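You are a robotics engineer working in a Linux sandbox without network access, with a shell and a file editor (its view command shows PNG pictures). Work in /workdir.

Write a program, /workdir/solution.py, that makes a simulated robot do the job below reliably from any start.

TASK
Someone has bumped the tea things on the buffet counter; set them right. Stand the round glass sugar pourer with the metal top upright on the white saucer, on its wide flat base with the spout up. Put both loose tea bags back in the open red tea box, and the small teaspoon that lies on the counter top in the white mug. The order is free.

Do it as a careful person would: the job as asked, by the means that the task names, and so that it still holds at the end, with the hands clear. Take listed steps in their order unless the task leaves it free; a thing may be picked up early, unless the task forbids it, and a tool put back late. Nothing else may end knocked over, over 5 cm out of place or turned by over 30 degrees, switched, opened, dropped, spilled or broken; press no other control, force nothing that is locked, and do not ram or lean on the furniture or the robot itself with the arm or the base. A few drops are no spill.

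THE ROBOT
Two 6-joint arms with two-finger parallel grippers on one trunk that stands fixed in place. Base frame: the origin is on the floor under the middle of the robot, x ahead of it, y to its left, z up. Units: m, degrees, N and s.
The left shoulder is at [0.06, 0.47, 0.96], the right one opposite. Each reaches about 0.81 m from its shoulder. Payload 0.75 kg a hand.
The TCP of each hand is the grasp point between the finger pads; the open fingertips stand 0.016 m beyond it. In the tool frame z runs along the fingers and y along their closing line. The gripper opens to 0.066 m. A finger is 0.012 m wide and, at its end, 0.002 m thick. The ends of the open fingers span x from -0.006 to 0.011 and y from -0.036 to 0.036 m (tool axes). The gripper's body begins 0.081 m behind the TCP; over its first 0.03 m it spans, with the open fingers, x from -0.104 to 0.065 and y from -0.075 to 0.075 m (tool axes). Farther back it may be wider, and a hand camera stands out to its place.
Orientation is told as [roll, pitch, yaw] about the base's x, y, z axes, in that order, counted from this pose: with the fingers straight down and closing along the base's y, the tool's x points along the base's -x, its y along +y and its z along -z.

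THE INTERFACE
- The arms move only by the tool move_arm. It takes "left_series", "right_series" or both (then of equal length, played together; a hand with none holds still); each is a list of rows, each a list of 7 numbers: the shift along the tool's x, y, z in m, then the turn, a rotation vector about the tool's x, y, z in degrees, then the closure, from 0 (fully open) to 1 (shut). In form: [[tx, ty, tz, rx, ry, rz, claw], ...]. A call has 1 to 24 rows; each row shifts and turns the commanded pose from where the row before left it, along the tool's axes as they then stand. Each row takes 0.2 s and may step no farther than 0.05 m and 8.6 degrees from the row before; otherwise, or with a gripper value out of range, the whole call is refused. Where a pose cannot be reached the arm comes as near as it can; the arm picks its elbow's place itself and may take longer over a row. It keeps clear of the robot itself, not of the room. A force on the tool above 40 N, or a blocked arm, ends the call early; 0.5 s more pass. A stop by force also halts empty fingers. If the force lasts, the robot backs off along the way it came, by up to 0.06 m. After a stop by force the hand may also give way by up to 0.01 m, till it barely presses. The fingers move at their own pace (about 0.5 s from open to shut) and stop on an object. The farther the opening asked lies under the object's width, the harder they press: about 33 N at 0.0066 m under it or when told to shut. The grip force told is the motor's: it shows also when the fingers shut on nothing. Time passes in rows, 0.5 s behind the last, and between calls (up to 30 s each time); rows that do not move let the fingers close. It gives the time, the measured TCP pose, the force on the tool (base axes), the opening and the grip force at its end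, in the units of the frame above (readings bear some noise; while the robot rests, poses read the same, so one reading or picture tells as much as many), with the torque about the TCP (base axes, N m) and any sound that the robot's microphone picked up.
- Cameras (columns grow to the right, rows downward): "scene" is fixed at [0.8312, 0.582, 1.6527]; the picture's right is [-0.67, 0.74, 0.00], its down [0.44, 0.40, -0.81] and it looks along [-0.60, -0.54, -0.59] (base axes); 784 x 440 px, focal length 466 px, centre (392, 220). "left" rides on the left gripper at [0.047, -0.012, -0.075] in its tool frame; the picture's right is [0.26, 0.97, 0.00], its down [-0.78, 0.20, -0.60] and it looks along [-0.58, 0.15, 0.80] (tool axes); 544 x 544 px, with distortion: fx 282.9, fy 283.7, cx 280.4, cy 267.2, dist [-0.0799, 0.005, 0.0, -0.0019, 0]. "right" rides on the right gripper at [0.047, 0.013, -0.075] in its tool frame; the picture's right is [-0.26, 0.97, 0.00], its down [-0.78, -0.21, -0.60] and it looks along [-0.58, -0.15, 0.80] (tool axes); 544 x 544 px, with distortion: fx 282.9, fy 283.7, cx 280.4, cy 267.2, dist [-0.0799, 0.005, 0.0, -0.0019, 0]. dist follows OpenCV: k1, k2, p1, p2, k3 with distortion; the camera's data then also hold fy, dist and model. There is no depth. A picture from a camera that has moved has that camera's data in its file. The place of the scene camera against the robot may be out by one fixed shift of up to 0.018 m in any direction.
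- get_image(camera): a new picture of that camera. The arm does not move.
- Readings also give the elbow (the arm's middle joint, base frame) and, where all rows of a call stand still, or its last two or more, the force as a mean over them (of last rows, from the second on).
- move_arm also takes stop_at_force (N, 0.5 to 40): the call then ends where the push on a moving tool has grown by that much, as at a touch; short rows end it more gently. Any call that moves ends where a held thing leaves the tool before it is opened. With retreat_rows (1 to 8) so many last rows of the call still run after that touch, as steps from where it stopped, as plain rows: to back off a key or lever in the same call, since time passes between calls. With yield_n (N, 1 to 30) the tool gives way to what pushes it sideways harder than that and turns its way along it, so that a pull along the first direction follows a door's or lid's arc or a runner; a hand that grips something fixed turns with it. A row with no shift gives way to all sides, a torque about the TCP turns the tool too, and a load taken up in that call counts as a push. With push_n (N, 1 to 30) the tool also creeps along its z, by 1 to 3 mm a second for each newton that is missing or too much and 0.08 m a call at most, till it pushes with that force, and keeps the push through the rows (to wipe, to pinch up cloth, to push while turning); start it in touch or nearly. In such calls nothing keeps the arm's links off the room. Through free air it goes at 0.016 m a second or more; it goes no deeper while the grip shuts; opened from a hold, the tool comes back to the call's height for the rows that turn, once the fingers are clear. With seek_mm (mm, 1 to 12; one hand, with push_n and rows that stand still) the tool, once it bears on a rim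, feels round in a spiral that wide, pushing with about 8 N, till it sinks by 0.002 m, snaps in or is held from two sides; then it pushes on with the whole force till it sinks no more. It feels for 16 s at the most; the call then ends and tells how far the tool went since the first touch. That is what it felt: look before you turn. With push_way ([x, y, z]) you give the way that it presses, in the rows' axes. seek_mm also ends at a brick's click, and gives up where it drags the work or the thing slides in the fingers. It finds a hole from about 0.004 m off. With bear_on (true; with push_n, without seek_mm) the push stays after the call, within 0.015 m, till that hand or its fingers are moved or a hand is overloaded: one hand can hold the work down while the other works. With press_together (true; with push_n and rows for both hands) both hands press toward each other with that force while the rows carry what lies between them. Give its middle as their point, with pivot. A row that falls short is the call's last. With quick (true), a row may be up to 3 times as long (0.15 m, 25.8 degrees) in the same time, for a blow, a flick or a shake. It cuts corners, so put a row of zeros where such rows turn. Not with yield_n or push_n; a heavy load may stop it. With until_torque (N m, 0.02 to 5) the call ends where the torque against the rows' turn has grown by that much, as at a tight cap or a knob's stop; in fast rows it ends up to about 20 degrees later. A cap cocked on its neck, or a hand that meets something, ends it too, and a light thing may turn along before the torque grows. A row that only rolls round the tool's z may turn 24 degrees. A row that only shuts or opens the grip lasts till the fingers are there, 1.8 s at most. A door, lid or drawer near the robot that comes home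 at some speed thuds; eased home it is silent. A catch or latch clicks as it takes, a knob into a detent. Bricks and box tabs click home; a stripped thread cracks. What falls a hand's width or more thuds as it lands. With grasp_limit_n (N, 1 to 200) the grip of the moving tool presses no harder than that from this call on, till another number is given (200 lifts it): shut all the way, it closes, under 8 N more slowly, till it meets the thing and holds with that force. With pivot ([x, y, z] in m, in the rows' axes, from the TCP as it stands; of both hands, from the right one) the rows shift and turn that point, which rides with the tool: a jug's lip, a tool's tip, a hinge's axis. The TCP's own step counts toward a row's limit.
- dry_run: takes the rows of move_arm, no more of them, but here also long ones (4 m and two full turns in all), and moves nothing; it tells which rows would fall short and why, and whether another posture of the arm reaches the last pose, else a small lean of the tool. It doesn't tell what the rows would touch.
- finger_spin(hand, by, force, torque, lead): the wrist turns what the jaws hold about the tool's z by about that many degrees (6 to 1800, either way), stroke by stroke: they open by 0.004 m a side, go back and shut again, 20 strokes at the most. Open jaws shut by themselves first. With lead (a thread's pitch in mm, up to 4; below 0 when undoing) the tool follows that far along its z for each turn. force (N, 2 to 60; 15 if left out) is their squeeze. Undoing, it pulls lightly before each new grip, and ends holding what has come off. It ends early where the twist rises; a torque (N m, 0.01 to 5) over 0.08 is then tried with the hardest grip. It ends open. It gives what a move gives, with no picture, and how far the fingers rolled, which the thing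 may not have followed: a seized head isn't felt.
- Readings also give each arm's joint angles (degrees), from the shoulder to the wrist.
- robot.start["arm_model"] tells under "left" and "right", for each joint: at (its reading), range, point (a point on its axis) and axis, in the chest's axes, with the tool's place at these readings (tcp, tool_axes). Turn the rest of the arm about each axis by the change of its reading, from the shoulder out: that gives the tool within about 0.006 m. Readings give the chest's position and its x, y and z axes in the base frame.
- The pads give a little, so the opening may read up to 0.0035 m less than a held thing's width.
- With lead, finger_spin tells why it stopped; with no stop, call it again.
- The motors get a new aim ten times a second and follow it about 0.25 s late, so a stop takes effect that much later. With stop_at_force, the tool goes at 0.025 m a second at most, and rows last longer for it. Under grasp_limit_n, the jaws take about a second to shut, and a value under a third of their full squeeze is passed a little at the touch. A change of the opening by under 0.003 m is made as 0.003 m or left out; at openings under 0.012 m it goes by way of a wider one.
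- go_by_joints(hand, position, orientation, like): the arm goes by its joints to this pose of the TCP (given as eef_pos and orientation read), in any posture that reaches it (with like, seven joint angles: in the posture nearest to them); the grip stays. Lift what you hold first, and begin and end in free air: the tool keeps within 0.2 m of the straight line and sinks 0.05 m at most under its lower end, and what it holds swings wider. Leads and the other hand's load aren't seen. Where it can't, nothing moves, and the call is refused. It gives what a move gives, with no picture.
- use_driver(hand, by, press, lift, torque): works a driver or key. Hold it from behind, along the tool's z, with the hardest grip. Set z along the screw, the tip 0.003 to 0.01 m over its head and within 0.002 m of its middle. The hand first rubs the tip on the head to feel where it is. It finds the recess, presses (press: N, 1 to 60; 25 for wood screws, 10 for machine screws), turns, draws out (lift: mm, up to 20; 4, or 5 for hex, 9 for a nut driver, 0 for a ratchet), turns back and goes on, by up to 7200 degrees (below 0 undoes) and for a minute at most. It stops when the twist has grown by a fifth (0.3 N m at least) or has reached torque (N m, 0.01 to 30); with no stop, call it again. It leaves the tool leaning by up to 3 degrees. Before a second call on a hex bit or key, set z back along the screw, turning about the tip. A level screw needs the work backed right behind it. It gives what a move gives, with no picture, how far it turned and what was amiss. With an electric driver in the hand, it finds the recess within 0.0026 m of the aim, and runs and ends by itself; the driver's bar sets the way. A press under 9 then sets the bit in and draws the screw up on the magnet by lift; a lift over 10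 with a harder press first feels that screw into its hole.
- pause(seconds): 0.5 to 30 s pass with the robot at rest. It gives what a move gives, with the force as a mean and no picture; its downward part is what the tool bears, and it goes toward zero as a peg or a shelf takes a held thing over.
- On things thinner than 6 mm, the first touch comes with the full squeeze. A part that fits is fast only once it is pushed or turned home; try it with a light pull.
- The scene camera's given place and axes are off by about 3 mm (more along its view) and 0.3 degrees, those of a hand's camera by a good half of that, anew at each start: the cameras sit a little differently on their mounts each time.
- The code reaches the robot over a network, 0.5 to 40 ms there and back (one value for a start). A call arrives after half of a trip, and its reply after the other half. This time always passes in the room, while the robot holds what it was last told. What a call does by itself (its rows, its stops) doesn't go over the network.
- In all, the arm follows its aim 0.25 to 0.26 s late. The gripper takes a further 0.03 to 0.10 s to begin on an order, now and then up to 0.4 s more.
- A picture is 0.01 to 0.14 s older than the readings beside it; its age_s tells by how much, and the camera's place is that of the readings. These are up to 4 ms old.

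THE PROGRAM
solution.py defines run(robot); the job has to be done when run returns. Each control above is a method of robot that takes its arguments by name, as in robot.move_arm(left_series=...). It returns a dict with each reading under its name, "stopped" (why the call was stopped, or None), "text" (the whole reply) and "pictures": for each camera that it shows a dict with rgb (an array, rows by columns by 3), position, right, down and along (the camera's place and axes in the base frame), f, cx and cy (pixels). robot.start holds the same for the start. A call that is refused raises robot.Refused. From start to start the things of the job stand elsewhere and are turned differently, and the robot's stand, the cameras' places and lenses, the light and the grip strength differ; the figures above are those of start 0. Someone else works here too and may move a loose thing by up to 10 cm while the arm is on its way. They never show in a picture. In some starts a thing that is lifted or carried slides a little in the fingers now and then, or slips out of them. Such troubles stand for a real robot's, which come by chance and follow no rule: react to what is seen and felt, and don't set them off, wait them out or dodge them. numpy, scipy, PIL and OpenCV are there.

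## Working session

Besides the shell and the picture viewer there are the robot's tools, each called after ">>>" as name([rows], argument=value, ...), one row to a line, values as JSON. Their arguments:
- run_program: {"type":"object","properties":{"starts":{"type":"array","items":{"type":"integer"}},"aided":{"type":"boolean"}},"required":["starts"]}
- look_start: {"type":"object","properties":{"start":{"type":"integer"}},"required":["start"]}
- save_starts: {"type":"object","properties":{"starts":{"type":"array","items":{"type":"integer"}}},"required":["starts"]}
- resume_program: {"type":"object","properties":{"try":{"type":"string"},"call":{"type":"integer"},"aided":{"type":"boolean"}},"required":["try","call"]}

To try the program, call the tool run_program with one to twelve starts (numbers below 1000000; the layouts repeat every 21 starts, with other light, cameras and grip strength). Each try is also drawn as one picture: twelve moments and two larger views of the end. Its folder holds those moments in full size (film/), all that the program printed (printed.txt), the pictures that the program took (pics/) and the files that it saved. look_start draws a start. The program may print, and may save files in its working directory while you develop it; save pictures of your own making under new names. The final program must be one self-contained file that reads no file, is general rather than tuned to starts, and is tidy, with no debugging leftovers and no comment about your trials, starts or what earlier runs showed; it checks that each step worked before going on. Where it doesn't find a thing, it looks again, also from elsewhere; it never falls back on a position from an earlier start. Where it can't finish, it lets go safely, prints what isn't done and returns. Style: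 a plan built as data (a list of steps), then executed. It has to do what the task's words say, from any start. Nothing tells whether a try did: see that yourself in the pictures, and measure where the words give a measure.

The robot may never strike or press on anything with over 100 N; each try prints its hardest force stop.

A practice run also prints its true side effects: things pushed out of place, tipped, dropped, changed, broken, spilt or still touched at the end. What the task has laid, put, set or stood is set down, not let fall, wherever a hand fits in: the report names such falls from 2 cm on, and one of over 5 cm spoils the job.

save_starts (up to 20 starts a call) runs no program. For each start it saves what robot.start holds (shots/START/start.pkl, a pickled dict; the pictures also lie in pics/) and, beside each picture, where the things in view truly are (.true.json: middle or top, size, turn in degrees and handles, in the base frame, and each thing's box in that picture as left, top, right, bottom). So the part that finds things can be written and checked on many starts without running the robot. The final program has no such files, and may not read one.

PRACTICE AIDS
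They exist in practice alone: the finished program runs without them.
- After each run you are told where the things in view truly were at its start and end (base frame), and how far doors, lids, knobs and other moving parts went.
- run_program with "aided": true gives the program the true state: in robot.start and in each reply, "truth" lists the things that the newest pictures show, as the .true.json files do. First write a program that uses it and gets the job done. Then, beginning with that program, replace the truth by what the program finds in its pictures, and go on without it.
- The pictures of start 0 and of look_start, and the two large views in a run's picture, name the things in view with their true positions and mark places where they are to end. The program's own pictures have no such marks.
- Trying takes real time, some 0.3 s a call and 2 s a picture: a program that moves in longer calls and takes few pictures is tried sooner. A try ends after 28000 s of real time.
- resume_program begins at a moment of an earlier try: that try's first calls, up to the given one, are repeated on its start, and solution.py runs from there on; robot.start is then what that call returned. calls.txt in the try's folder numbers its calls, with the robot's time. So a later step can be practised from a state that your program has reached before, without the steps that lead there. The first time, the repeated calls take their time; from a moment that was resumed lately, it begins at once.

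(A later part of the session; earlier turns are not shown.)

```bash
cd /workdir && cat src/40_shapes.py src/45_find.py src/50_room.py
```

```text
# ---------------------------------------------------------------- shapes of the things

COUNTER = 0.9
LEVEL = Pose(np.zeros(3), np.eye(3))
SAUCER_RADIUS, SAUCER_WELL = 0.075, 0.009
MUG_HEIGHT, MUG_FLOOR = 0.095, 0.007
BOX_HEIGHT, BOX_FILL = 0.078, 0.03
POURER_END = 0.0675
MUG_EAR = np.array([[0.044, 0, 0.075], [0.056, 0, 0.077], [0.066, 0, 0.07], [0.071, 0, 0.056]])
SPOON_BACK = np.array([[-0.07, 0, 0.0015], [-0.03, 0, 0.005], [0.024, 0, 0.012]])


class Edge(NamedTuple):
    """A line on a thing with more of a tone on its left (sign 1), on its right (-1) or on either side (0)."""
    line: np.ndarray
    tone: tuple
    sign: int
    weight: float = 1.0


def ring(radius, z, count=32):
    angles = np.linspace(0, 2 * np.pi, count + 1)
    return np.c_[radius * np.cos(angles), radius * np.sin(angles), np.full(count + 1, z)]


def rectangle(half_x, half_y, z):
    return np.array([[half_x * i, half_y * j, z] for i, j in ((1, 1), (-1, 1), (-1, -1), (1, -1), (1, 1))])


def elements(line, spacing):
    """Middles and steps of short equal pieces of a line."""
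    length = np.r_[0, np.cumsum(np.linalg.norm(np.diff(line, axis=0), axis=1))]
    marks = np.linspace(0, length[-1], max(1, round(length[-1] / spacing)) + 1)
    ends = np.array([np.interp(marks, length, axis) for axis in line.T]).T
    return (ends[1:] + ends[:-1]) / 2, np.diff(ends, axis=0)


def skin(*lines):
    """Points that cover the surface between each line and the next."""
    hoops = [a + (b - a) * share for a, b in zip(lines, lines[1:])
             for share in np.linspace(0, 1, 2 + int(np.linalg.norm(b - a, axis=1).max() / 0.002))]
    return np.concatenate([elements(hoop, 0.002)[0] for hoop in hoops])


def silhouette(eye, *lines):
    """The outline, counter-clockwise, of the convex hull of some lines as seen from a place."""
    corners = np.concatenate(lines)
    back = unit(eye - corners.mean(0))
    right = unit(np.cross(np.eye(3)[np.abs(back).argmin()], back))
    local = (corners - eye) @ np.array([right, np.cross(back, right), -back]).T
    hull = cv2.convexHull((local[:, :2] / local[:, 2:]).astype(np.float32), returnPoints=False).ravel()
    return corners[np.r_[hull, hull[0]]]


def saucer_edges(eye):
    rim = ring(0.0753, 0.0204)
    return [Edge(rim, PALE, 1), Edge(rim, BRIGHT, 1)]


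def mug_edges(eye):
    rim = ring(0.04, MUG_HEIGHT)
    return [Edge(ring(0.036, MUG_HEIGHT), BRIGHT, -1, 2.0), Edge(rim, BRIGHT, 1),
            Edge(silhouette(eye, rim, ring(0.038, 0.003)), PALE, 1)]


def ear_edges(eye):
    """The two sides of the top of the mug's handle."""
    side = 0.0065 * unit(np.cross(eye - MUG_EAR, np.gradient(MUG_EAR, axis=0)))
    return [Edge(line, *look) for line in (MUG_EAR - side, (MUG_EAR + side)[::-1])
            for look in ((PALE, 1), (BRIGHT, 1, 0.5), (BRIGHT, 0))]


def box_edges(eye):
    rim = rectangle(0.0635, 0.025, BOX_HEIGHT)
    outline = silhouette(eye, rim, rectangle(0.066, 0.0327, 0.035), rectangle(0.066, 0.0327, 0))
    walls = [outline[k:k + 2] for k in range(len(outline) - 1) if outline[k:k + 2, 2].min() < BOX_HEIGHT]
    return [Edge(rim, PALE, 1, 2.0), Edge(outline, BRIGHT, -1)] + [Edge(wall, PALE, -1) for wall in walls]


def bag_edges(eye):
    outer, inner = rectangle(0.028, 0.022, 0.0063), rectangle(0.0215, 0.0155, 0.008)
    return [Edge(outer, PALE, 1), Edge(outer, BRIGHT, 1), Edge(inner, PALE, -1), Edge(inner, BRIGHT, -1)]


def spoon_edges(eye):
    bowl = ring(1, 0.008, 16) * [0.024, 0.016, 1] + [0.0475, 0, 0]
    handle = np.array([[0.024, 0.002, 0.013], [-0.07, 0.005, 0.001], [-0.07, -0.005, 0.001], [0.024, -0.002, 0.013]])
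    return [Edge(line, *look) for line in (bowl, handle) for look in ((BRIGHT, -1), (PALE, 1), (BRIGHT, 0))]


def pourer_edges(eye):
    sugar = silhouette(eye, ring(0.0293, -0.0615), ring(0.0265, 0.021))
    cap = silhouette(eye, ring(0.026, 0.049), ring(0.026, 0.061), ring(0.012, POURER_END))
    return [Edge(sugar, PALE, 1), Edge(sugar, BRIGHT, 1), Edge(cap, BRIGHT, 0, 0.5), Edge(cap, PALE, 0, 0.5)]


class Shape(NamedTuple):
    """How a thing looks and rests."""
    edges: callable
    parts: tuple        # surface points of its nearly convex parts
    rest: Pose          # its pose when it rests at the origin
    symmetry: int       # the turn after which it looks the same; 0 if round
    level: float        # the height of its clearest edges
    grain: float        # the size of its details
    enough: float       # the least match that counts as seeing it


SAUCER = Shape(saucer_edges, (skin(ring(0, SAUCER_WELL), ring(0.034, SAUCER_WELL), ring(SAUCER_RADIUS, 0.02)),),
               LEVEL, 0, 0.02, 0.004, 0.3)
MUG = Shape(mug_edges, (skin(ring(0.036, MUG_HEIGHT), ring(0.04, MUG_HEIGHT), ring(0.039, 0)),
                        skin(*(np.r_[MUG_EAR * 1.08, [[0.04, 0, 0.02]]] + [0, y, 0] for y in (-0.007, 0.007)))),
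            LEVEL, 0, MUG_HEIGHT, 0.003, 0.24)
BOX = Shape(box_edges, (skin(rectangle(0.0635, 0.025, BOX_HEIGHT), rectangle(0.069, 0.033, BOX_HEIGHT),
                             rectangle(0.069, 0.033, 0)),),
            LEVEL, 180, BOX_HEIGHT, 0.004, 0.22)
BAG = Shape(bag_edges, (skin(rectangle(0.006, 0, 0.01), rectangle(0.028, 0.022, 0.008), rectangle(0.028, 0.022, 0)),),
            LEVEL, 180, 0.008, 0.002, 0.3)
SPOON = Shape(spoon_edges, (skin(SPOON_BACK + [0, 0.004, 0], SPOON_BACK - [0, 0.004, 0]),
                            skin(*(ring(size, z) * [0.0225, 0.0145, 1] + [0.0475, 0, 0]
                                   for size, z in ((0, 0), (1, 0.012))))),
              LEVEL, 360, 0.007, 0.003, 0.15)
POURER = Shape(pourer_edges, (skin(ring(0, -POURER_END), ring(0.034, -POURER_END), ring(0.029, 0.02), ring(0.026, 0.05),
                                   ring(0.026, 0.061), ring(0, 0.07)),),
               Pose(UP * 0.031, rot_y(93)), 360, 0.035, 0.005, 0.24)
UPRIGHT_POURER = POURER._replace(rest=LEVEL.moved(UP * POURER_END), symmetry=0, level=0.125)
# ---------------------------------------------------------------- finding things

class Find(NamedTuple):
    score: float
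    pose: Pose


def match(shape, pose, views, changes, grain):
    """How well the pictures show a thing at a pose, for each of some small changes (shift, turn) of it."""
    turns = Rotation.from_rotvec(changes[:, 3:]).as_matrix()
    total, weight, expected = np.zeros(len(changes)), 0.0, 1e-9
    for view in views:
        distance = np.linalg.norm(view.pose.p - pose.p)
        nearness = min(0.3 / distance, 2.0) ** 2
        edges = shape.edges(pose.local(view.pose.p))
        pieces = [elements(edge.line, 0.007) for edge in edges]
        owner = np.repeat(np.arange(len(edges)), [len(middles) for middles, _ in pieces])
        middles, runs = (np.concatenate(part) @ pose.R.T for part in zip(*pieces))
        shares = np.array([edge.weight for edge in edges])[owner] * np.linalg.norm(runs, axis=1)
        expected = shares.sum()
        pixels = view.project(pose.p + middles)
        seen = view.sees(pixels)
        if seen.sum() < 8:
            continue
        along = unit(view.project(pose.p + middles + 0.1 * runs) - pixels)
        spots = view.project(pose.p + changes[:, None, :3] + middles @ turns.transpose(0, 2, 1))
        for k, edge in enumerate(edges):
            mine = seen & (owner == k)
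            if not mine.any():
                continue
            rise = sample(view.edges(edge.tone, grain * view.focal[0] / distance), spots[:, mine])
            across = rise[..., 0] * along[mine, 1] - rise[..., 1] * along[mine, 0]
            fit = edge.sign * across if edge.sign else np.abs(across) - np.abs((rise * along[mine]).sum(-1))
            total += nearness * (fit @ shares[mine])
        weight += nearness * shares[seen].sum()
    return total / (weight + 0.25 * expected)


def refine(shape, pose, views, spread, fineness=0.001, rounds=6):
    """The best fit near a pose; spread is how far to search in x, y, z (m) and about them (degrees)."""
    random = np.random.default_rng(0)
    spread = np.r_[spread[:3], np.radians(spread[3:])]
    for k, grain in enumerate(np.geomspace(max(shape.grain, fineness), fineness, rounds)):
        changes = np.r_[np.zeros((1, 6)), random.normal(size=(90, 6)) * spread * 0.62 ** k]
        change = changes[np.argsort(-match(shape, pose, views, changes, grain))[:4]].mean(0)
        pose = Pose(pose.p + change[:3], turn(change[3:]) @ pose.R)
    return Find(match(shape, pose, views, np.zeros((1, 6)), 0.0015)[0], pose)


def proposals(shape, views, low, high, count, floor=COUNTER):
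    """Likely resting poses of a thing in a rectangle, from the edges that the views agree on at its level."""
    cell, border = shape.grain * 0.7, 0.09
    xs, ys = (np.arange(a - border, b + border, cell) for a, b in zip(low, high))
    plane = np.stack(np.broadcast_arrays(xs, ys[:, None], floor + shape.level), -1)
    fields, weight = {BRIGHT: 0, PALE: 0}, 0.3
    for view in views:
        pixels = view.project(plane)
        rays = view.pose.p - plane
        distance = np.linalg.norm(rays, axis=-1)
        seen = view.sees(pixels)
        share = np.float32(seen * np.minimum(0.3 / distance, 1.5) * np.clip(rays[..., 2] / distance, 0, 1) ** 2)
        weight = weight + share
        for tone in fields:
            top = sample(cv2.GaussianBlur(view.tone(tone), (0, 0), 1.0), pixels)
            fields[tone] = fields[tone] + steps(top, seen, shape.grain / cell) * share[..., None]
    rests = [Pose(np.zeros(3), rot_z(yaw)) @ shape.rest for yaw in np.arange(0, max(shape.symmetry, 1), 7.5)]
    half, scores = round(border / cell), []
    for rest in rests:
        stencils = {tone: np.zeros((2 * half + 1, 2 * half + 1, 2), np.float32) for tone in fields}
        for edge in shape.edges(rest.local(10 * UP)):
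            middles, runs = elements(rest.apply(edge.line), cell)
            column, row = (np.round(middles[:, :2] / cell).astype(int) + half).T
            np.add.at(stencils[edge.tone], (row, column), edge.sign * edge.weight * np.c_[-runs[:, 1], runs[:, 0]])
        scores.append(sum(cv2.filter2D(fields[tone][..., k] / weight, -1, stencils[tone][..., k])
                          for tone in fields for k in (0, 1))[half:-half, half:-half])
    scores = np.array(scores)
    peaks = np.argwhere(scores == ndimage.maximum_filter(scores, (9, 9, 9), mode="wrap"))
    peaks = peaks[np.argsort(-scores[tuple(peaks.T)])[:count]]
    return [rests[k].moved([xs[column + half], ys[row + half], floor]) for k, row, column in peaks]


def search(shape, views, low, high, count=6, floor=COUNTER):
    """Fits of a resting thing in a rectangle, the best first."""
    spread = [0.004, 0.004, 0, 0, 0, 5 if shape.symmetry else 0]
    finds = [refine(shape, pose, views, spread) for pose in proposals(shape, views, low, high, count, floor)]
    return sorted(finds, key=lambda find: -find.score)


def landmark(shape, pose, views):
    """The height of a thing's middle, and where each view that shows the thing well has that point."""
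    middle = pose.p * [1, 1, 0] + UP * (pose.p[2] - shape.rest.p[2] + shape.level)
    spots = {}
    for view in views:
        outline = pose.apply(np.concatenate([edge.line for edge in shape.edges(pose.local(view.pose.p))]))
        if view.sees(view.project(outline)).mean() > 0.8:
            find = refine(shape, pose, [view], [0.003, 0.003, 0, 0, 0, 0], rounds=8)
            if find.score > 0.2:
                local = view.pose.local(middle + find.pose.p - pose.p)
                spots[view] = local[:2] / local[2]
    return middle[2], spots


def with_ear(mug, views):
    """The mug's pose, turned so that its handle lies where the views show it."""
    ear = MUG._replace(edges=ear_edges)
    poses = [Pose(mug.p, rot_z(yaw)) for yaw in range(0, 360, 4)]
    return max(poses, key=lambda pose: match(ear, pose, views, np.zeros((1, 6)), 0.002)[0])
# ---------------------------------------------------------------- free space

CELL = 0.003
AREA_LOW, AREA_HIGH = np.array([0.12, -0.57]), np.array([0.81, 0.57])
CLUTTER_TOP = 1.03
SHELF_FRONT, SHELF_BOTTOM = 0.42, 1.18      # behind the counter's edge; above the floor
GROUND = np.stack(np.meshgrid(*map(np.arange, AREA_LOW, AREA_HIGH, [CELL] * 2), [COUNTER], indexing="ij"), -1)[:, :, 0]


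class Thing:
    def __init__(self, name, shape, pose=None):
        self.name, self.shape, self.pose = name, shape, pose

    def parts(self):
        return [self.pose.apply(part) for part in self.shape.parts]

    def outline(self, count=24):
        """Points on its edges as they are seen from above."""
        points = np.concatenate([elements(edge.line, 0.004)[0] for edge in self.shape.edges(self.pose.local(self.pose.p + UP))])
        return self.pose.apply(points[::max(1, len(points) // count)])

    def heights(self):
        """The thing's top over each cell of the ground; zero beside it."""
        points = np.concatenate(self.parts())
        cells = np.clip(np.round((points[:, :2] - AREA_LOW) / CELL).astype(int), 0, np.array(GROUND.shape[:2]) - 1)
        heights = np.zeros(GROUND.shape[:2])
        np.maximum.at(heights, tuple(cells.T), points[:, 2])
        return heights


def counter_corner(views, things):
    """Frame at the counter's near right corner, x into it and y along its front, from the edges in the views."""
    field = 0
    for view in views:
        pixels = view.project(GROUND)
        field = field + steps(sample(view.tone(BRIGHT), pixels), view.sees(pixels), 1.2)[..., ::-1]

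    def strongest(direction, cells):
        """Strength and offset of the clearest line across a direction that has the things on its bright side."""
        offsets = GROUND @ direction
        cells = cells & (offsets < min(thing.pose.p @ direction for thing in things) + 0.01)
        sums = np.bincount(np.round((offsets[cells] + 2) / CELL).astype(int), field[cells] @ direction[:2], 1)
        sums = ndimage.gaussian_filter1d(sums, 1)
        return sums.max(), sums.argmax() * CELL - 2

    (_, front), yaw = max((strongest(rot_z(yaw)[:, 0], GROUND[..., 0] > 0.2), yaw) for yaw in np.arange(-30, 30, 0.5))
    axes = rot_z(yaw)
    _, end = strongest(axes[:, 1], GROUND @ axes[:, 0] > front)
    return Pose(axes @ [front, end, COUNTER], axes)


def counter_masks(views, between):
    """For each view, where it shows the colour of the bare counter, as learnt at some points on it."""
    colours, samples = {}, {}
    for view in views:
        tones = [view.tone(weights) for weights in ((1, 0, -1), (-0.5, 1, -0.5), BRIGHT)]
        colours[view] = cv2.GaussianBlur(np.dstack(tones), (0, 0), 1.2)
        pixels = view.project(between)
        samples[view] = sample(colours[view], pixels)[view.sees(pixels)]
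    for view in views:
        usual = np.concatenate([samples[other][::30] for other in views if other.side == view.side])
        usual = np.median(np.r_[samples[view], usual], 0)
        warmth, green, light = np.moveaxis(colours[view] - usual, -1, 0)
        scale = max(usual[0], 0.25)
        yield (abs(warmth / scale - 0.3) < 0.65) & (abs(green / scale + 0.08) < 0.2) & (abs(light + 0.25) < 0.85)


def clutter_heights(views, things, corner):
    """The top of all other things over each cell: the space through which hardly a view shows the counter."""
    inside = corner.local(GROUND)[..., :2].min(-1) > 0.004
    feet = np.any([thing.heights() > 0 for thing in things], 0)
    apart = ndimage.distance_transform_edt(~feet) * CELL
    top = corner.apply(np.mgrid[0.004:1:0.02, 0.004:1.6:0.02, :1].reshape(3, -1).T)
    labels = []
    for view, bare in zip(views, counter_masks(views, GROUND[inside & (apart > 0.01) & (apart < 0.05)])):
        flat, tall = (view.covered([part for thing in things if (thing.shape.level > 0.03) == high
                                    for part in thing.parts()], 3) for high in (False, True))
        known = view.free & ~tall & view.covered([top], 0)
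        labels.append(np.dstack([known, known & (bare | flat)]).astype(np.float32))
    levels = np.arange(0.002, CLUTTER_TOP - COUNTER, 0.006)
    votes = np.array([sum(sample(label, view.project(GROUND + UP * z)) for view, label in zip(views, labels))
                      for z in levels])
    solid = (votes[..., 1] < 0.25 * votes[..., 0]) & inside & (apart > 0.008)
    standing = ndimage.binary_opening(solid[0], iterations=3)
    solid &= ndimage.distance_transform_edt(~standing) * CELL < 0.1
    lumps = ndimage.label(solid)[0]
    solid &= np.isin(lumps, lumps[0][standing])
    heights = COUNTER + (solid * (levels[:, None, None] + 0.003)).max(0)
    overhang = solid.any(0) & (ndimage.distance_transform_edt(~standing) * CELL > 0.025)
    return np.where(overhang, CLUTTER_TOP, heights)


class Space:
    """Distances to what stands on the counter, taken as solid from its top down, and to the shelf above."""

    def __init__(self, heights, corner):
        self.corner = corner
        levels = COUNTER + CELL * np.arange(64)
        over = levels - np.where(heights > COUNTER, heights, 0)[..., None]
        self.distances = np.minimum(ndimage.distance_transform_edt(over > 0) * CELL, np.maximum(over, -0.004))

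    def gaps(self, points):
        cells = (points - np.r_[AREA_LOW, COUNTER]) / CELL
        gaps = ndimage.map_coordinates(self.distances, np.moveaxis(cells, -1, 0), order=1, mode="nearest")
        depth = (points - self.corner.p) @ self.corner.R[:, 0]
        return np.minimum(gaps, np.maximum(SHELF_FRONT - depth, SHELF_BOTTOM - points[..., 2]))
```

```bash
cd /workdir && cat src/55_plan.py src/57_ways.py
```

```text
# ---------------------------------------------------------------- planning

def block(low, high, spacing=0.018):
    """Points on the faces of a box."""
    axes = [np.linspace(a, b, 1 + math.ceil((b - a) / spacing)) for a, b in zip(low, high)]
    points = np.stack(np.meshgrid(*axes), -1).reshape(-1, 3)
    return points[((points == low) | (points == high)).any(1)]


PALM = np.concatenate([block((-0.026, -0.076, -0.105), (0.026, 0.076, -0.074)),        # rail
                       block((0.04, -0.027, -0.099), (0.067, 0.027, -0.07)),           # camera
                       block((-0.127, -0.026, -0.155), (-0.055, 0.026, -0.098), 0.025),  # bracket
                       *(ring(0.04, z, 8) for z in (-0.125, -0.155, -0.185, -0.215, -0.24))])
FINGER_EDGES = np.concatenate([FINGER_PARTS[0][:4] + (FINGER_PARTS[0][4:] - FINGER_PARTS[0][:4]) * share
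                               for share in np.linspace(0, 1, 9)])
PAD = np.array([0.002, 0.0, FINGERTIP])


def fingers(opening):
    """Points on both fingers, for one opening or an array of them."""
    finger = FINGER_EDGES + np.multiply.outer(opening, [0, 0.5, 0])[..., None, :]
    return np.concatenate([finger, finger * [1, -1, 1]], -2)


def hand_gaps(space, tools, opening, load=None):
    """How far the points of the hand, and of a load given in its axes, are from touching anything."""
    palm = tools.apply(PALM)
    gaps = [np.minimum(space.gaps(palm), palm[..., 2] - COUNTER) - 0.004, space.gaps(tools.apply(fingers(opening)))]
    return np.concatenate(gaps + ([] if load is None else [space.gaps(tools.apply(load))]), -1)


def crowding(gaps):
    """A cost that is about 15 at a touch and fades within 15 mm."""
    nearness = np.exp(-np.maximum(gaps, -0.005) / 0.005)
    return 12 * nearness.max(-1) + 0.8 * np.maximum(nearness - 0.5, 0).sum(-1)


def strain(arm, q):
    """A cost for joints near their limits and for a stretched elbow; 40 or more beyond the limits."""
    beyond = arm.beyond_limits(q)
    return (np.where(beyond > 0, 40 + 3 * beyond, (np.maximum(beyond + 10, 0) / 5) ** 2)
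            + (np.clip(55 - q[..., 2], 0, 35) / 25) ** 2 + (np.clip(30 - q[..., 4], 0, 20) / 20) ** 2)


def cheapest(cost, bounds, start=None, rounds=45):
    """The least value of a cost function of arrays within bounds, and where it is."""
    result = optimize.differential_evolution(cost, bounds, x0=start, maxiter=rounds, popsize=12, tol=0.003, seed=0,
                                             recombination=0.85, polish=False, vectorized=True, updating="deferred")
    return result.fun, result.x


def way_in(tools):
    """The upward direction that lies square to the fingers' closing line."""
    across = tools.R[..., 1]
    return unit(UP - across * across[..., 2:])


def route(arm, space, goal, load=None):
    """Paths of joints to a goal: the shoulder lifts the hand as far as it takes to pass over everything."""
    best = None
    for first, last in itertools.product((0, 3, 7, 13, 22, 34), repeat=2):
        stops = [arm.joints, arm.joints - [0, first, 0, 0, 0, 0], goal - [0, last, 0, 0, 0, 0], goal]
        gaps = hand_gaps(space, arm.chain.pose(np.linspace(stops[1], stops[2], 25)), arm.opening, load)
        cost = crowding(gaps - 0.014).max() + (first + last) / 15
        if best is None or cost < best[0]:
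            best = cost, gaps.min(), stops
    _, gap, stops = best
    if gap<.012: note('  route gap',gap,'lift',(stops[0]-stops[1])[1],(stops[3]-stops[2])[1])  #dbg
    if gap < 0:
        raise Trouble(f"the {arm.side} arm has no clear way")
    return [np.linspace(a, b, 13)[1:] for a, b in zip(stops, stops[1:]) if a is not b and np.any(a != b)]


def viewpoint(arm, space, points, near, load=None, freedom=(35, 35, 25), slope=90):
    """Joints for a clear look at some points, down a slope, with the hand near a pose and turning within freedom."""
    eye = arm.eye(load)

    def poses(x, y, z, yaw, tilt, cant):
        return Pose(near.p + np.stack([x, y, z], -1), rot_z(yaw) @ near.R @ rot_y(tilt) @ rot_x(cant))

    def cost(numbers):
        tools = poses(*numbers)
        rays = (tools @ arm.mount).p[:, None] - points
        hidden = np.any([space.gaps(points + unit(rays) * reach) < 0 for reach in (0.02, 0.04, 0.07, 0.1)], 0)
        seen = eye.sees(eye.project(tools.local(points))) & ~hidden
        ray = rays.mean(1)
        return (12 * (1 - seen.mean(1)) + (np.linalg.norm(ray, axis=1) / 0.16) ** 2
                + 6 * (1 - np.cos(np.arcsin(unit(ray)[:, 2]) - np.radians(slope)))
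                + ((numbers.T / [0.1, 0.1, 0.2, 40, 40, 40]) ** 2).sum(1) + strain(arm, arm.chain.solve(tools))
                + crowding(hand_gaps(space, tools, arm.opening, load) - 0.012))

    bounds = [(-0.13, 0.13), (-0.13, 0.13), (0, 0.16)] + [(-angle, angle) for angle in freedom]
    value, numbers = cheapest(cost, bounds, rounds=30)
    if value>7: note('  viewpoint',value,numbers)  #dbg
    if value > 40:
        raise Trouble(f"the {arm.side} arm has no place to look from")
    return arm.chain.solve(poses(*numbers))
# ---------------------------------------------------------------- ways to move the things

REGRIP = 12         # the cost of laying a thing down on a free place and taking it anew
HOPELESS = 45       # the cost from which a plan is not tried


class Transfer:
    """One arm taking a thing to a target. Subclasses turn a few numbers into the hand's poses to grip and to let go."""
    spin, hover, clearance, sink, freedom, slope = 0, 0.035, 0.001, 0.0, (35, 35, 25), 90

    def __init__(self, arm, thing, target):
        self.arm, self.thing, self.target = arm, thing, target
        self.cost = self.grip = self.release = None
        self.hold = None        # the thing's pose in the tool's axes, while it is held
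        self.rest = None        # the pose in which it could be put down again

    def holding(self):
        return self.hold is not None and self.widths[0] < self.arm.opening < self.widths[1]

    def load(self):
        return self.hold.apply(self.outline)

    def flat_grips(self, along, tilt, cant, opening, flip):
        """Hand poses with the fingertips on the counter, on both sides of a flat thing."""
        heading = self.thing.pose.R @ rot_z(self.spin)
        axes = heading @ rot_x(cant) @ rot_y(tilt) @ DOWNWARD @ rot_z(flip)
        tools = Pose(self.thing.pose.p + np.multiply.outer(along, heading[:, 0]) - axes @ PAD, axes)
        lowest = tools.apply(fingers(opening))[..., 2].min(-1)
        return tools.moved(np.multiply.outer(self.thing.pose.p[2] - lowest, UP))

    def lowered(self, x, y, axes, height):
        """Poses of the thing over places of the target, with its lowest point at given heights."""
        places = np.stack([x, y, 0 * x], -1)
        lowest = Pose(0 * places, axes).apply(self.outline)[..., 2].min(-1)
        return Pose(self.target.pose.apply(places) + np.multiply.outer(height - lowest, UP), axes)

    def strain(self, *tools):
        return np.mean([strain(self.arm, self.arm.chain.solve(poses)) for poses in tools], 0)

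    def travel(self, start, tools):
        return np.abs(self.arm.chain.solve(tools) - self.arm.chain.solve(start)).max(-1) / 150

    def grip_cost(self, space, flip, numbers):
        tools, opening, cost = self.grips(*numbers, flip)
        above = tools.moved(0.04 * way_in(tools))
        gaps = np.minimum(hand_gaps(space, tools, opening), hand_gaps(space, above, opening))
        return cost + crowding(gaps) + self.strain(tools, above)

    def release_cost(self, space, start, hold, numbers):
        tools, hold, cost = self.releases(hold, *numbers)
        gaps = hand_gaps(space, tools, self.let_go, hold.apply(self.outline) if self.inside else None)
        return cost + crowding(gaps) + self.strain(tools, tools.moved(self.entry * UP)) + self.travel(start, tools)

    def lift_cost(self, grips, release):
        return 0

    def plan(self, space):
        """Find the cheapest grip and release."""
        count = len(self.grip_bounds)

        def total(flip, numbers):
            grips = self.grips(*numbers[:count], flip)[0]
            return (self.grip_cost(space, flip, numbers[:count]) + self.lift_cost(grips, numbers[count:])
                    + self.release_cost(space, grips, grips.inverse() @ self.thing.pose, numbers[count:]))

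        plans = []
        for flip in (0, 180):
            alone, grip = cheapest(functools.partial(self.grip_cost, space, flip), self.grip_bounds)
            tool = self.grips(*grip, flip)[0]
            for bounds in self.release_bounds:
                cost = functools.partial(self.release_cost, space, tool, tool.inverse() @ self.thing.pose)
                release = cheapest(cost, bounds, rounds=15)[1]
                cost, both = cheapest(functools.partial(total, flip), self.grip_bounds + bounds, np.r_[grip, release])
                plans += [(cost, (*both[:count], flip), both[count:]), (alone + REGRIP, (*grip, flip), release)]
        self.cost, self.grip, self.release = min(plans, key=lambda plan: plan[0])
        return self

    def plan_release(self, space):
        """Find the cheapest release of the thing as it is held; returns its cost."""
        cost = functools.partial(self.release_cost, space, self.arm.tool, self.hold)
        cost, self.release = min((cheapest(cost, bounds) for bounds in self.release_bounds), key=lambda plan: plan[0])
        return cost

    def free_place(self, space):
        """The hand's pose to put the thing down on the counter, with room around it."""
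        def poses(x, y, yaw):
            return Pose(self.rest.p + np.stack([x, y, 0 * x], -1), rot_z(yaw) @ self.rest.R) @ self.hold.inverse()

        def cost(numbers):
            tools = poses(*numbers)
            outline = tools.apply(self.load())
            inland = space.corner.local(outline)[..., :2].min(-1) + 0.015
            return (crowding((np.minimum(space.gaps(outline), inland) - 0.015) / 2)
                    + crowding(hand_gaps(space, tools, self.let_go)) + self.strain(tools, tools.moved(0.03 * UP))
                    + ((numbers.T / [0.06, 0.06, 45]) ** 2).sum(1))

        return poses(*cheapest(cost, [(-0.15, 0.15), (-0.15, 0.15), (-60, 60)])[1])

    def lift(self, space):
        """Draw the thing out from under whatever overhangs it, and raise it."""
        start, way = self.arm.tool, way_in(self.arm.tool)
        shifts = np.array([rot_z(yaw)[:, 0] * length for length in (0, 0.01, 0.02, 0.035, 0.05) for yaw in range(0, 360, 30)])
        ends, halfway = (Pose(start.p + share * shifts, np.tile(start.R, (len(shifts), 1, 1))) for share in (1, 0.5))
        cost = (crowding(hand_gaps(space, ends, self.arm.opening, self.load()) + 0.003)
                + crowding(hand_gaps(space, halfway, self.arm.opening))
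                + self.strain(ends.moved(0.04 * way)) + np.linalg.norm(shifts, axis=1) / 0.008)
        clear = ends.pick(cost.argmin()).moved(0.002 * way)
        note('  escape',clear.p-start.p,cost.min(),cost[0])  #dbg
        self.rest = Pose(self.thing.pose.p * [1, 1, 0] + UP * (COUNTER + 0.003), self.thing.pose.R)
        self.arm.go_through(clear, clear.moved(0.04 * way), speed=0.3)

    def prepare(self):
        """Get ready for the last way down."""


class BagToBox(Transfer):
    """The soft bag is pinched across its width and lowered into the box."""
    widths, force, let_go, entry, inside = (0.001, 0.012), 15, 0.05, 0.06, True
    outline = np.concatenate([elements(rectangle(0.028, 0.012, z), 0.008)[0] for z in (0.001, 0.013)])
    grip_bounds = [(-0.016, 0.016), (-45, 45), (-4, 4), (0.05, FULL_OPENING)]
    release_bounds = [[(-0.03, 0.03), (-0.012, 0.012), (0.002, 0.025), yaw, tilt, (-45, 45)]
                      for yaw in ((-140, -40), (40, 140)) for tilt in ((-85, -40), (40, 85))]

    def grips(self, along, tilt, cant, opening, flip):
        cost = (along / 0.025) ** 2 + (tilt / 50) ** 2 + (cant / 4) ** 2 + (FULL_OPENING - opening) / 0.01
        return self.flat_grips(along, tilt, cant, opening, flip), opening, cost

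    def releases(self, hold, x, y, drop, yaw, tilt, cant):
        axes = self.target.pose.R @ rot_z(yaw) @ rot_x(cant) @ rot_y(tilt) @ rot_z(-self.spin)
        bags = self.lowered(x, y, axes, BOX_FILL + drop)
        return bags @ hold.inverse(), hold, (bags.p[..., 2] - COUNTER - BOX_FILL - 0.025) / 0.006

    def sights(self):
        return self.target.pose.apply(elements(rectangle(0.05, 0.018, BOX_FILL + 0.005), 0.012)[0])


class BagToBoxByItsEnds(BagToBox):
    let_go, spin = 0.062, 90
    outline = np.concatenate([elements(rectangle(0.018, 0.022, z), 0.008)[0] for z in (0.001, 0.016)])
    grip_bounds = [(-0.002, 0.002), (-45, 45), (-4, 4), (FULL_OPENING, FULL_OPENING)]

    def grips(self, *numbers):
        tools, opening, cost = super().grips(*numbers)
        return tools, opening, cost + 8


class SpoonToMug(Transfer):
    """The spoon is taken by its handle and stood in the mug, bowl first."""
    widths, force, let_go, entry, inside = (0.002, 0.014), 30, 0.02, 0.1, True
    clearance = 0.0005
    outline = np.r_[ring(1, 0.008, 10) * [0.0225, 0.0145, 1] + [0.0475, 0, 0], elements(SPOON_BACK, 0.008)[0]]
    grip_bounds = [(-0.05, 0.015), (-50, 50), (-14, 14), (0.016, 0.03)]
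    release_bounds = [[(-0.025, 0.025), (-0.025, 0.025), (0.004, 0.016), (yaw - 80, yaw + 80), (-25, 25), (-25, 25)]
                      for yaw in (-120, 0, 120)]

    def grips(self, along, tilt, cant, opening, flip):
        cost = ((along + 0.035) / 0.04) ** 2 + (tilt / 50) ** 2 + (cant / 10) ** 2 + (0.03 - opening) / 0.01
        return self.flat_grips(along, tilt, cant, opening, flip), opening, cost

    def releases(self, hold, x, y, drop, yaw, tilt, cant):
        spoons = self.lowered(x, y, rot_z(yaw) @ rot_x(cant) @ rot_y(90 + tilt), MUG_FLOOR + drop)
        return spoons @ hold.inverse(), hold, drop / 0.005

    def sights(self):
        return self.target.pose.apply(np.r_[ring(0.05, 0.13, 10), ring(0.02, 0.02, 10)])


class PourerToSaucer(Transfer):
    """The pourer is held lightly by its neck, so that it swings upright under its own weight, and carried firmly."""
    widths, force, let_go, entry, inside = (0.047, 0.061), 6, FULL_OPENING, 0.035, False
    hover, clearance, sink, freedom, slope = 0.045, 0.0, 0.002, (25, 3, 3), 40
    outline = np.concatenate([ring(radius, z, 12) for radius, z in ((0.034, -POURER_END), (0.032, -0.035), (0.03, 0))])
    grip_bounds = [(0.043, 0.056), (-60, 60), (-48, 48), (0.003, 0.013), (-90, 90)]
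    release_bounds = [[(yaw - 80, yaw + 80), (-60, 60)] for yaw in (-120, 0, 120)]

    def grips(self, along, tilt, cant, depth, yaw, flip):
        pourer = self.thing.pose
        heading = rot_z(yaw) if pourer.R[2, 2] > 0.7 else rot_z(bearing(pourer.R[:, 2])) @ rot_x(cant)
        axes = heading @ rot_y(tilt) @ DOWNWARD @ rot_z(flip)
        tools = Pose(pourer.apply(np.multiply.outer(along, UP)), axes) @ LEVEL.moved(np.multiply.outer(depth, UP) - PAD)
        palm = pourer.local(tools.apply(PALM))
        beside = np.hypot(palm[..., 0], palm[..., 1]) - np.interp(palm[..., 2], (-POURER_END, 0.05), (0.034, 0.026))
        gaps = np.concatenate([np.maximum(beside, np.abs(palm[..., 2]) - POURER_END) - 0.002,
                               tools.apply(fingers(FULL_OPENING))[..., 2] - COUNTER + 0.008], -1)
        return tools, FULL_OPENING, (crowding(gaps) + (tilt / 50) ** 2 + (cant / 20) ** 2
                                     + ((along - 0.047) / 0.008) ** 2 + ((0.013 - depth) / 0.006) ** 2)

    @staticmethod
    def pivot(hold):
        """Where the fingers cross the pourer's axis: how far along it, and the point in the tool's axes."""
        along = ((PAD - hold.p) * hold.R[..., 2]).sum(-1)
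        return along, hold.p + hold.R[..., 2] * along[..., None]

    def hanging(self, hold, base, yaw, tilt):
        """Poses of the hand, and of the pourer in it, when that hangs with its base at a place."""
        pourer = UPRIGHT_POURER.rest.moved(base)
        along, pivot = self.pivot(hold)
        tools = Pose(pourer.p + np.multiply.outer(along, UP), rot_z(yaw) @ rot_y(tilt) @ DOWNWARD) @ LEVEL.moved(-pivot)
        return tools, tools.inverse() @ pourer

    def releases(self, hold, yaw, tilt):
        return *self.hanging(hold, self.target.pose.p + UP * SAUCER_WELL, yaw, tilt), (tilt / 60) ** 2

    def raised(self, start, x, y, tilt):
        base = np.stack([self.thing.pose.p[0] + x, self.thing.pose.p[1] + y, COUNTER + 0.038 + 0 * x], -1)
        return self.hanging(start.inverse() @ self.thing.pose, base, bearing(start.R[..., 1]) - 90, tilt)

    def lift_cost(self, grips, release):
        return self.strain(self.raised(grips, 0, 0, release[1])[0]) / 2

    def lift(self, space):
        """Back out along the fingers, then level the hand and rise, so that the base slides under the neck."""
        start = self.arm.tool
        yaw, cant, lean = Rotation.from_matrix(start.R @ DOWNWARD).as_euler("ZXY", degrees=True)

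        def poses(out, x, y, tilt):
            first, last = start.p + np.multiply.outer(out, way_in(start)), self.raised(start, x, y, tilt)[0].p
            return [Pose(first + (last - first) * share,
                         rot_z(yaw) @ rot_x(cant * max(0, 1 - 1.5 * share)) @ rot_y(lean + (tilt - lean) * share) @ DOWNWARD)
                    for share in np.linspace(0, 1, 5)]

        def cost(numbers):
            way, (end, hold) = poses(*numbers), self.raised(start, *numbers[1:])
            gaps = np.min([hand_gaps(space, tools, self.arm.opening) for tools in way], 0)
            return (crowding(gaps) + crowding(space.gaps((end @ hold).apply(self.outline))) + self.strain(*way[2::2])
                    + (((numbers.T - [0, 0, 0, self.release[1]]) / [0.05, 0.03, 0.03, 5]) ** 2).sum(1))

        value, numbers = cheapest(cost, [(0.008, 0.05), (-0.05, 0.05), (-0.05, 0.05), (-60, 60)], rounds=25)
        note('  swing',value,numbers)  #dbg
        end, self.hold = self.raised(start, *numbers[1:])
        self.rest = UPRIGHT_POURER.rest.moved((end @ self.hold).p * [1, 1, 0] + UP * COUNTER)
        self.release_bounds = [[yaws, (numbers[3] - 3, numbers[3] + 3)] for yaws, _ in self.release_bounds]
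        self.arm.go_through(*poses(*numbers), speed=0.25)
        self.arm.send([], still=5)
        self.arm.shut(20)

    def prepare(self):
        self.arm.shut(self.force)

    def sights(self):
        return self.target.pose.apply(np.r_[ring(0.035, 0.02, 10), ring(0.03, 0.14, 10)])
```

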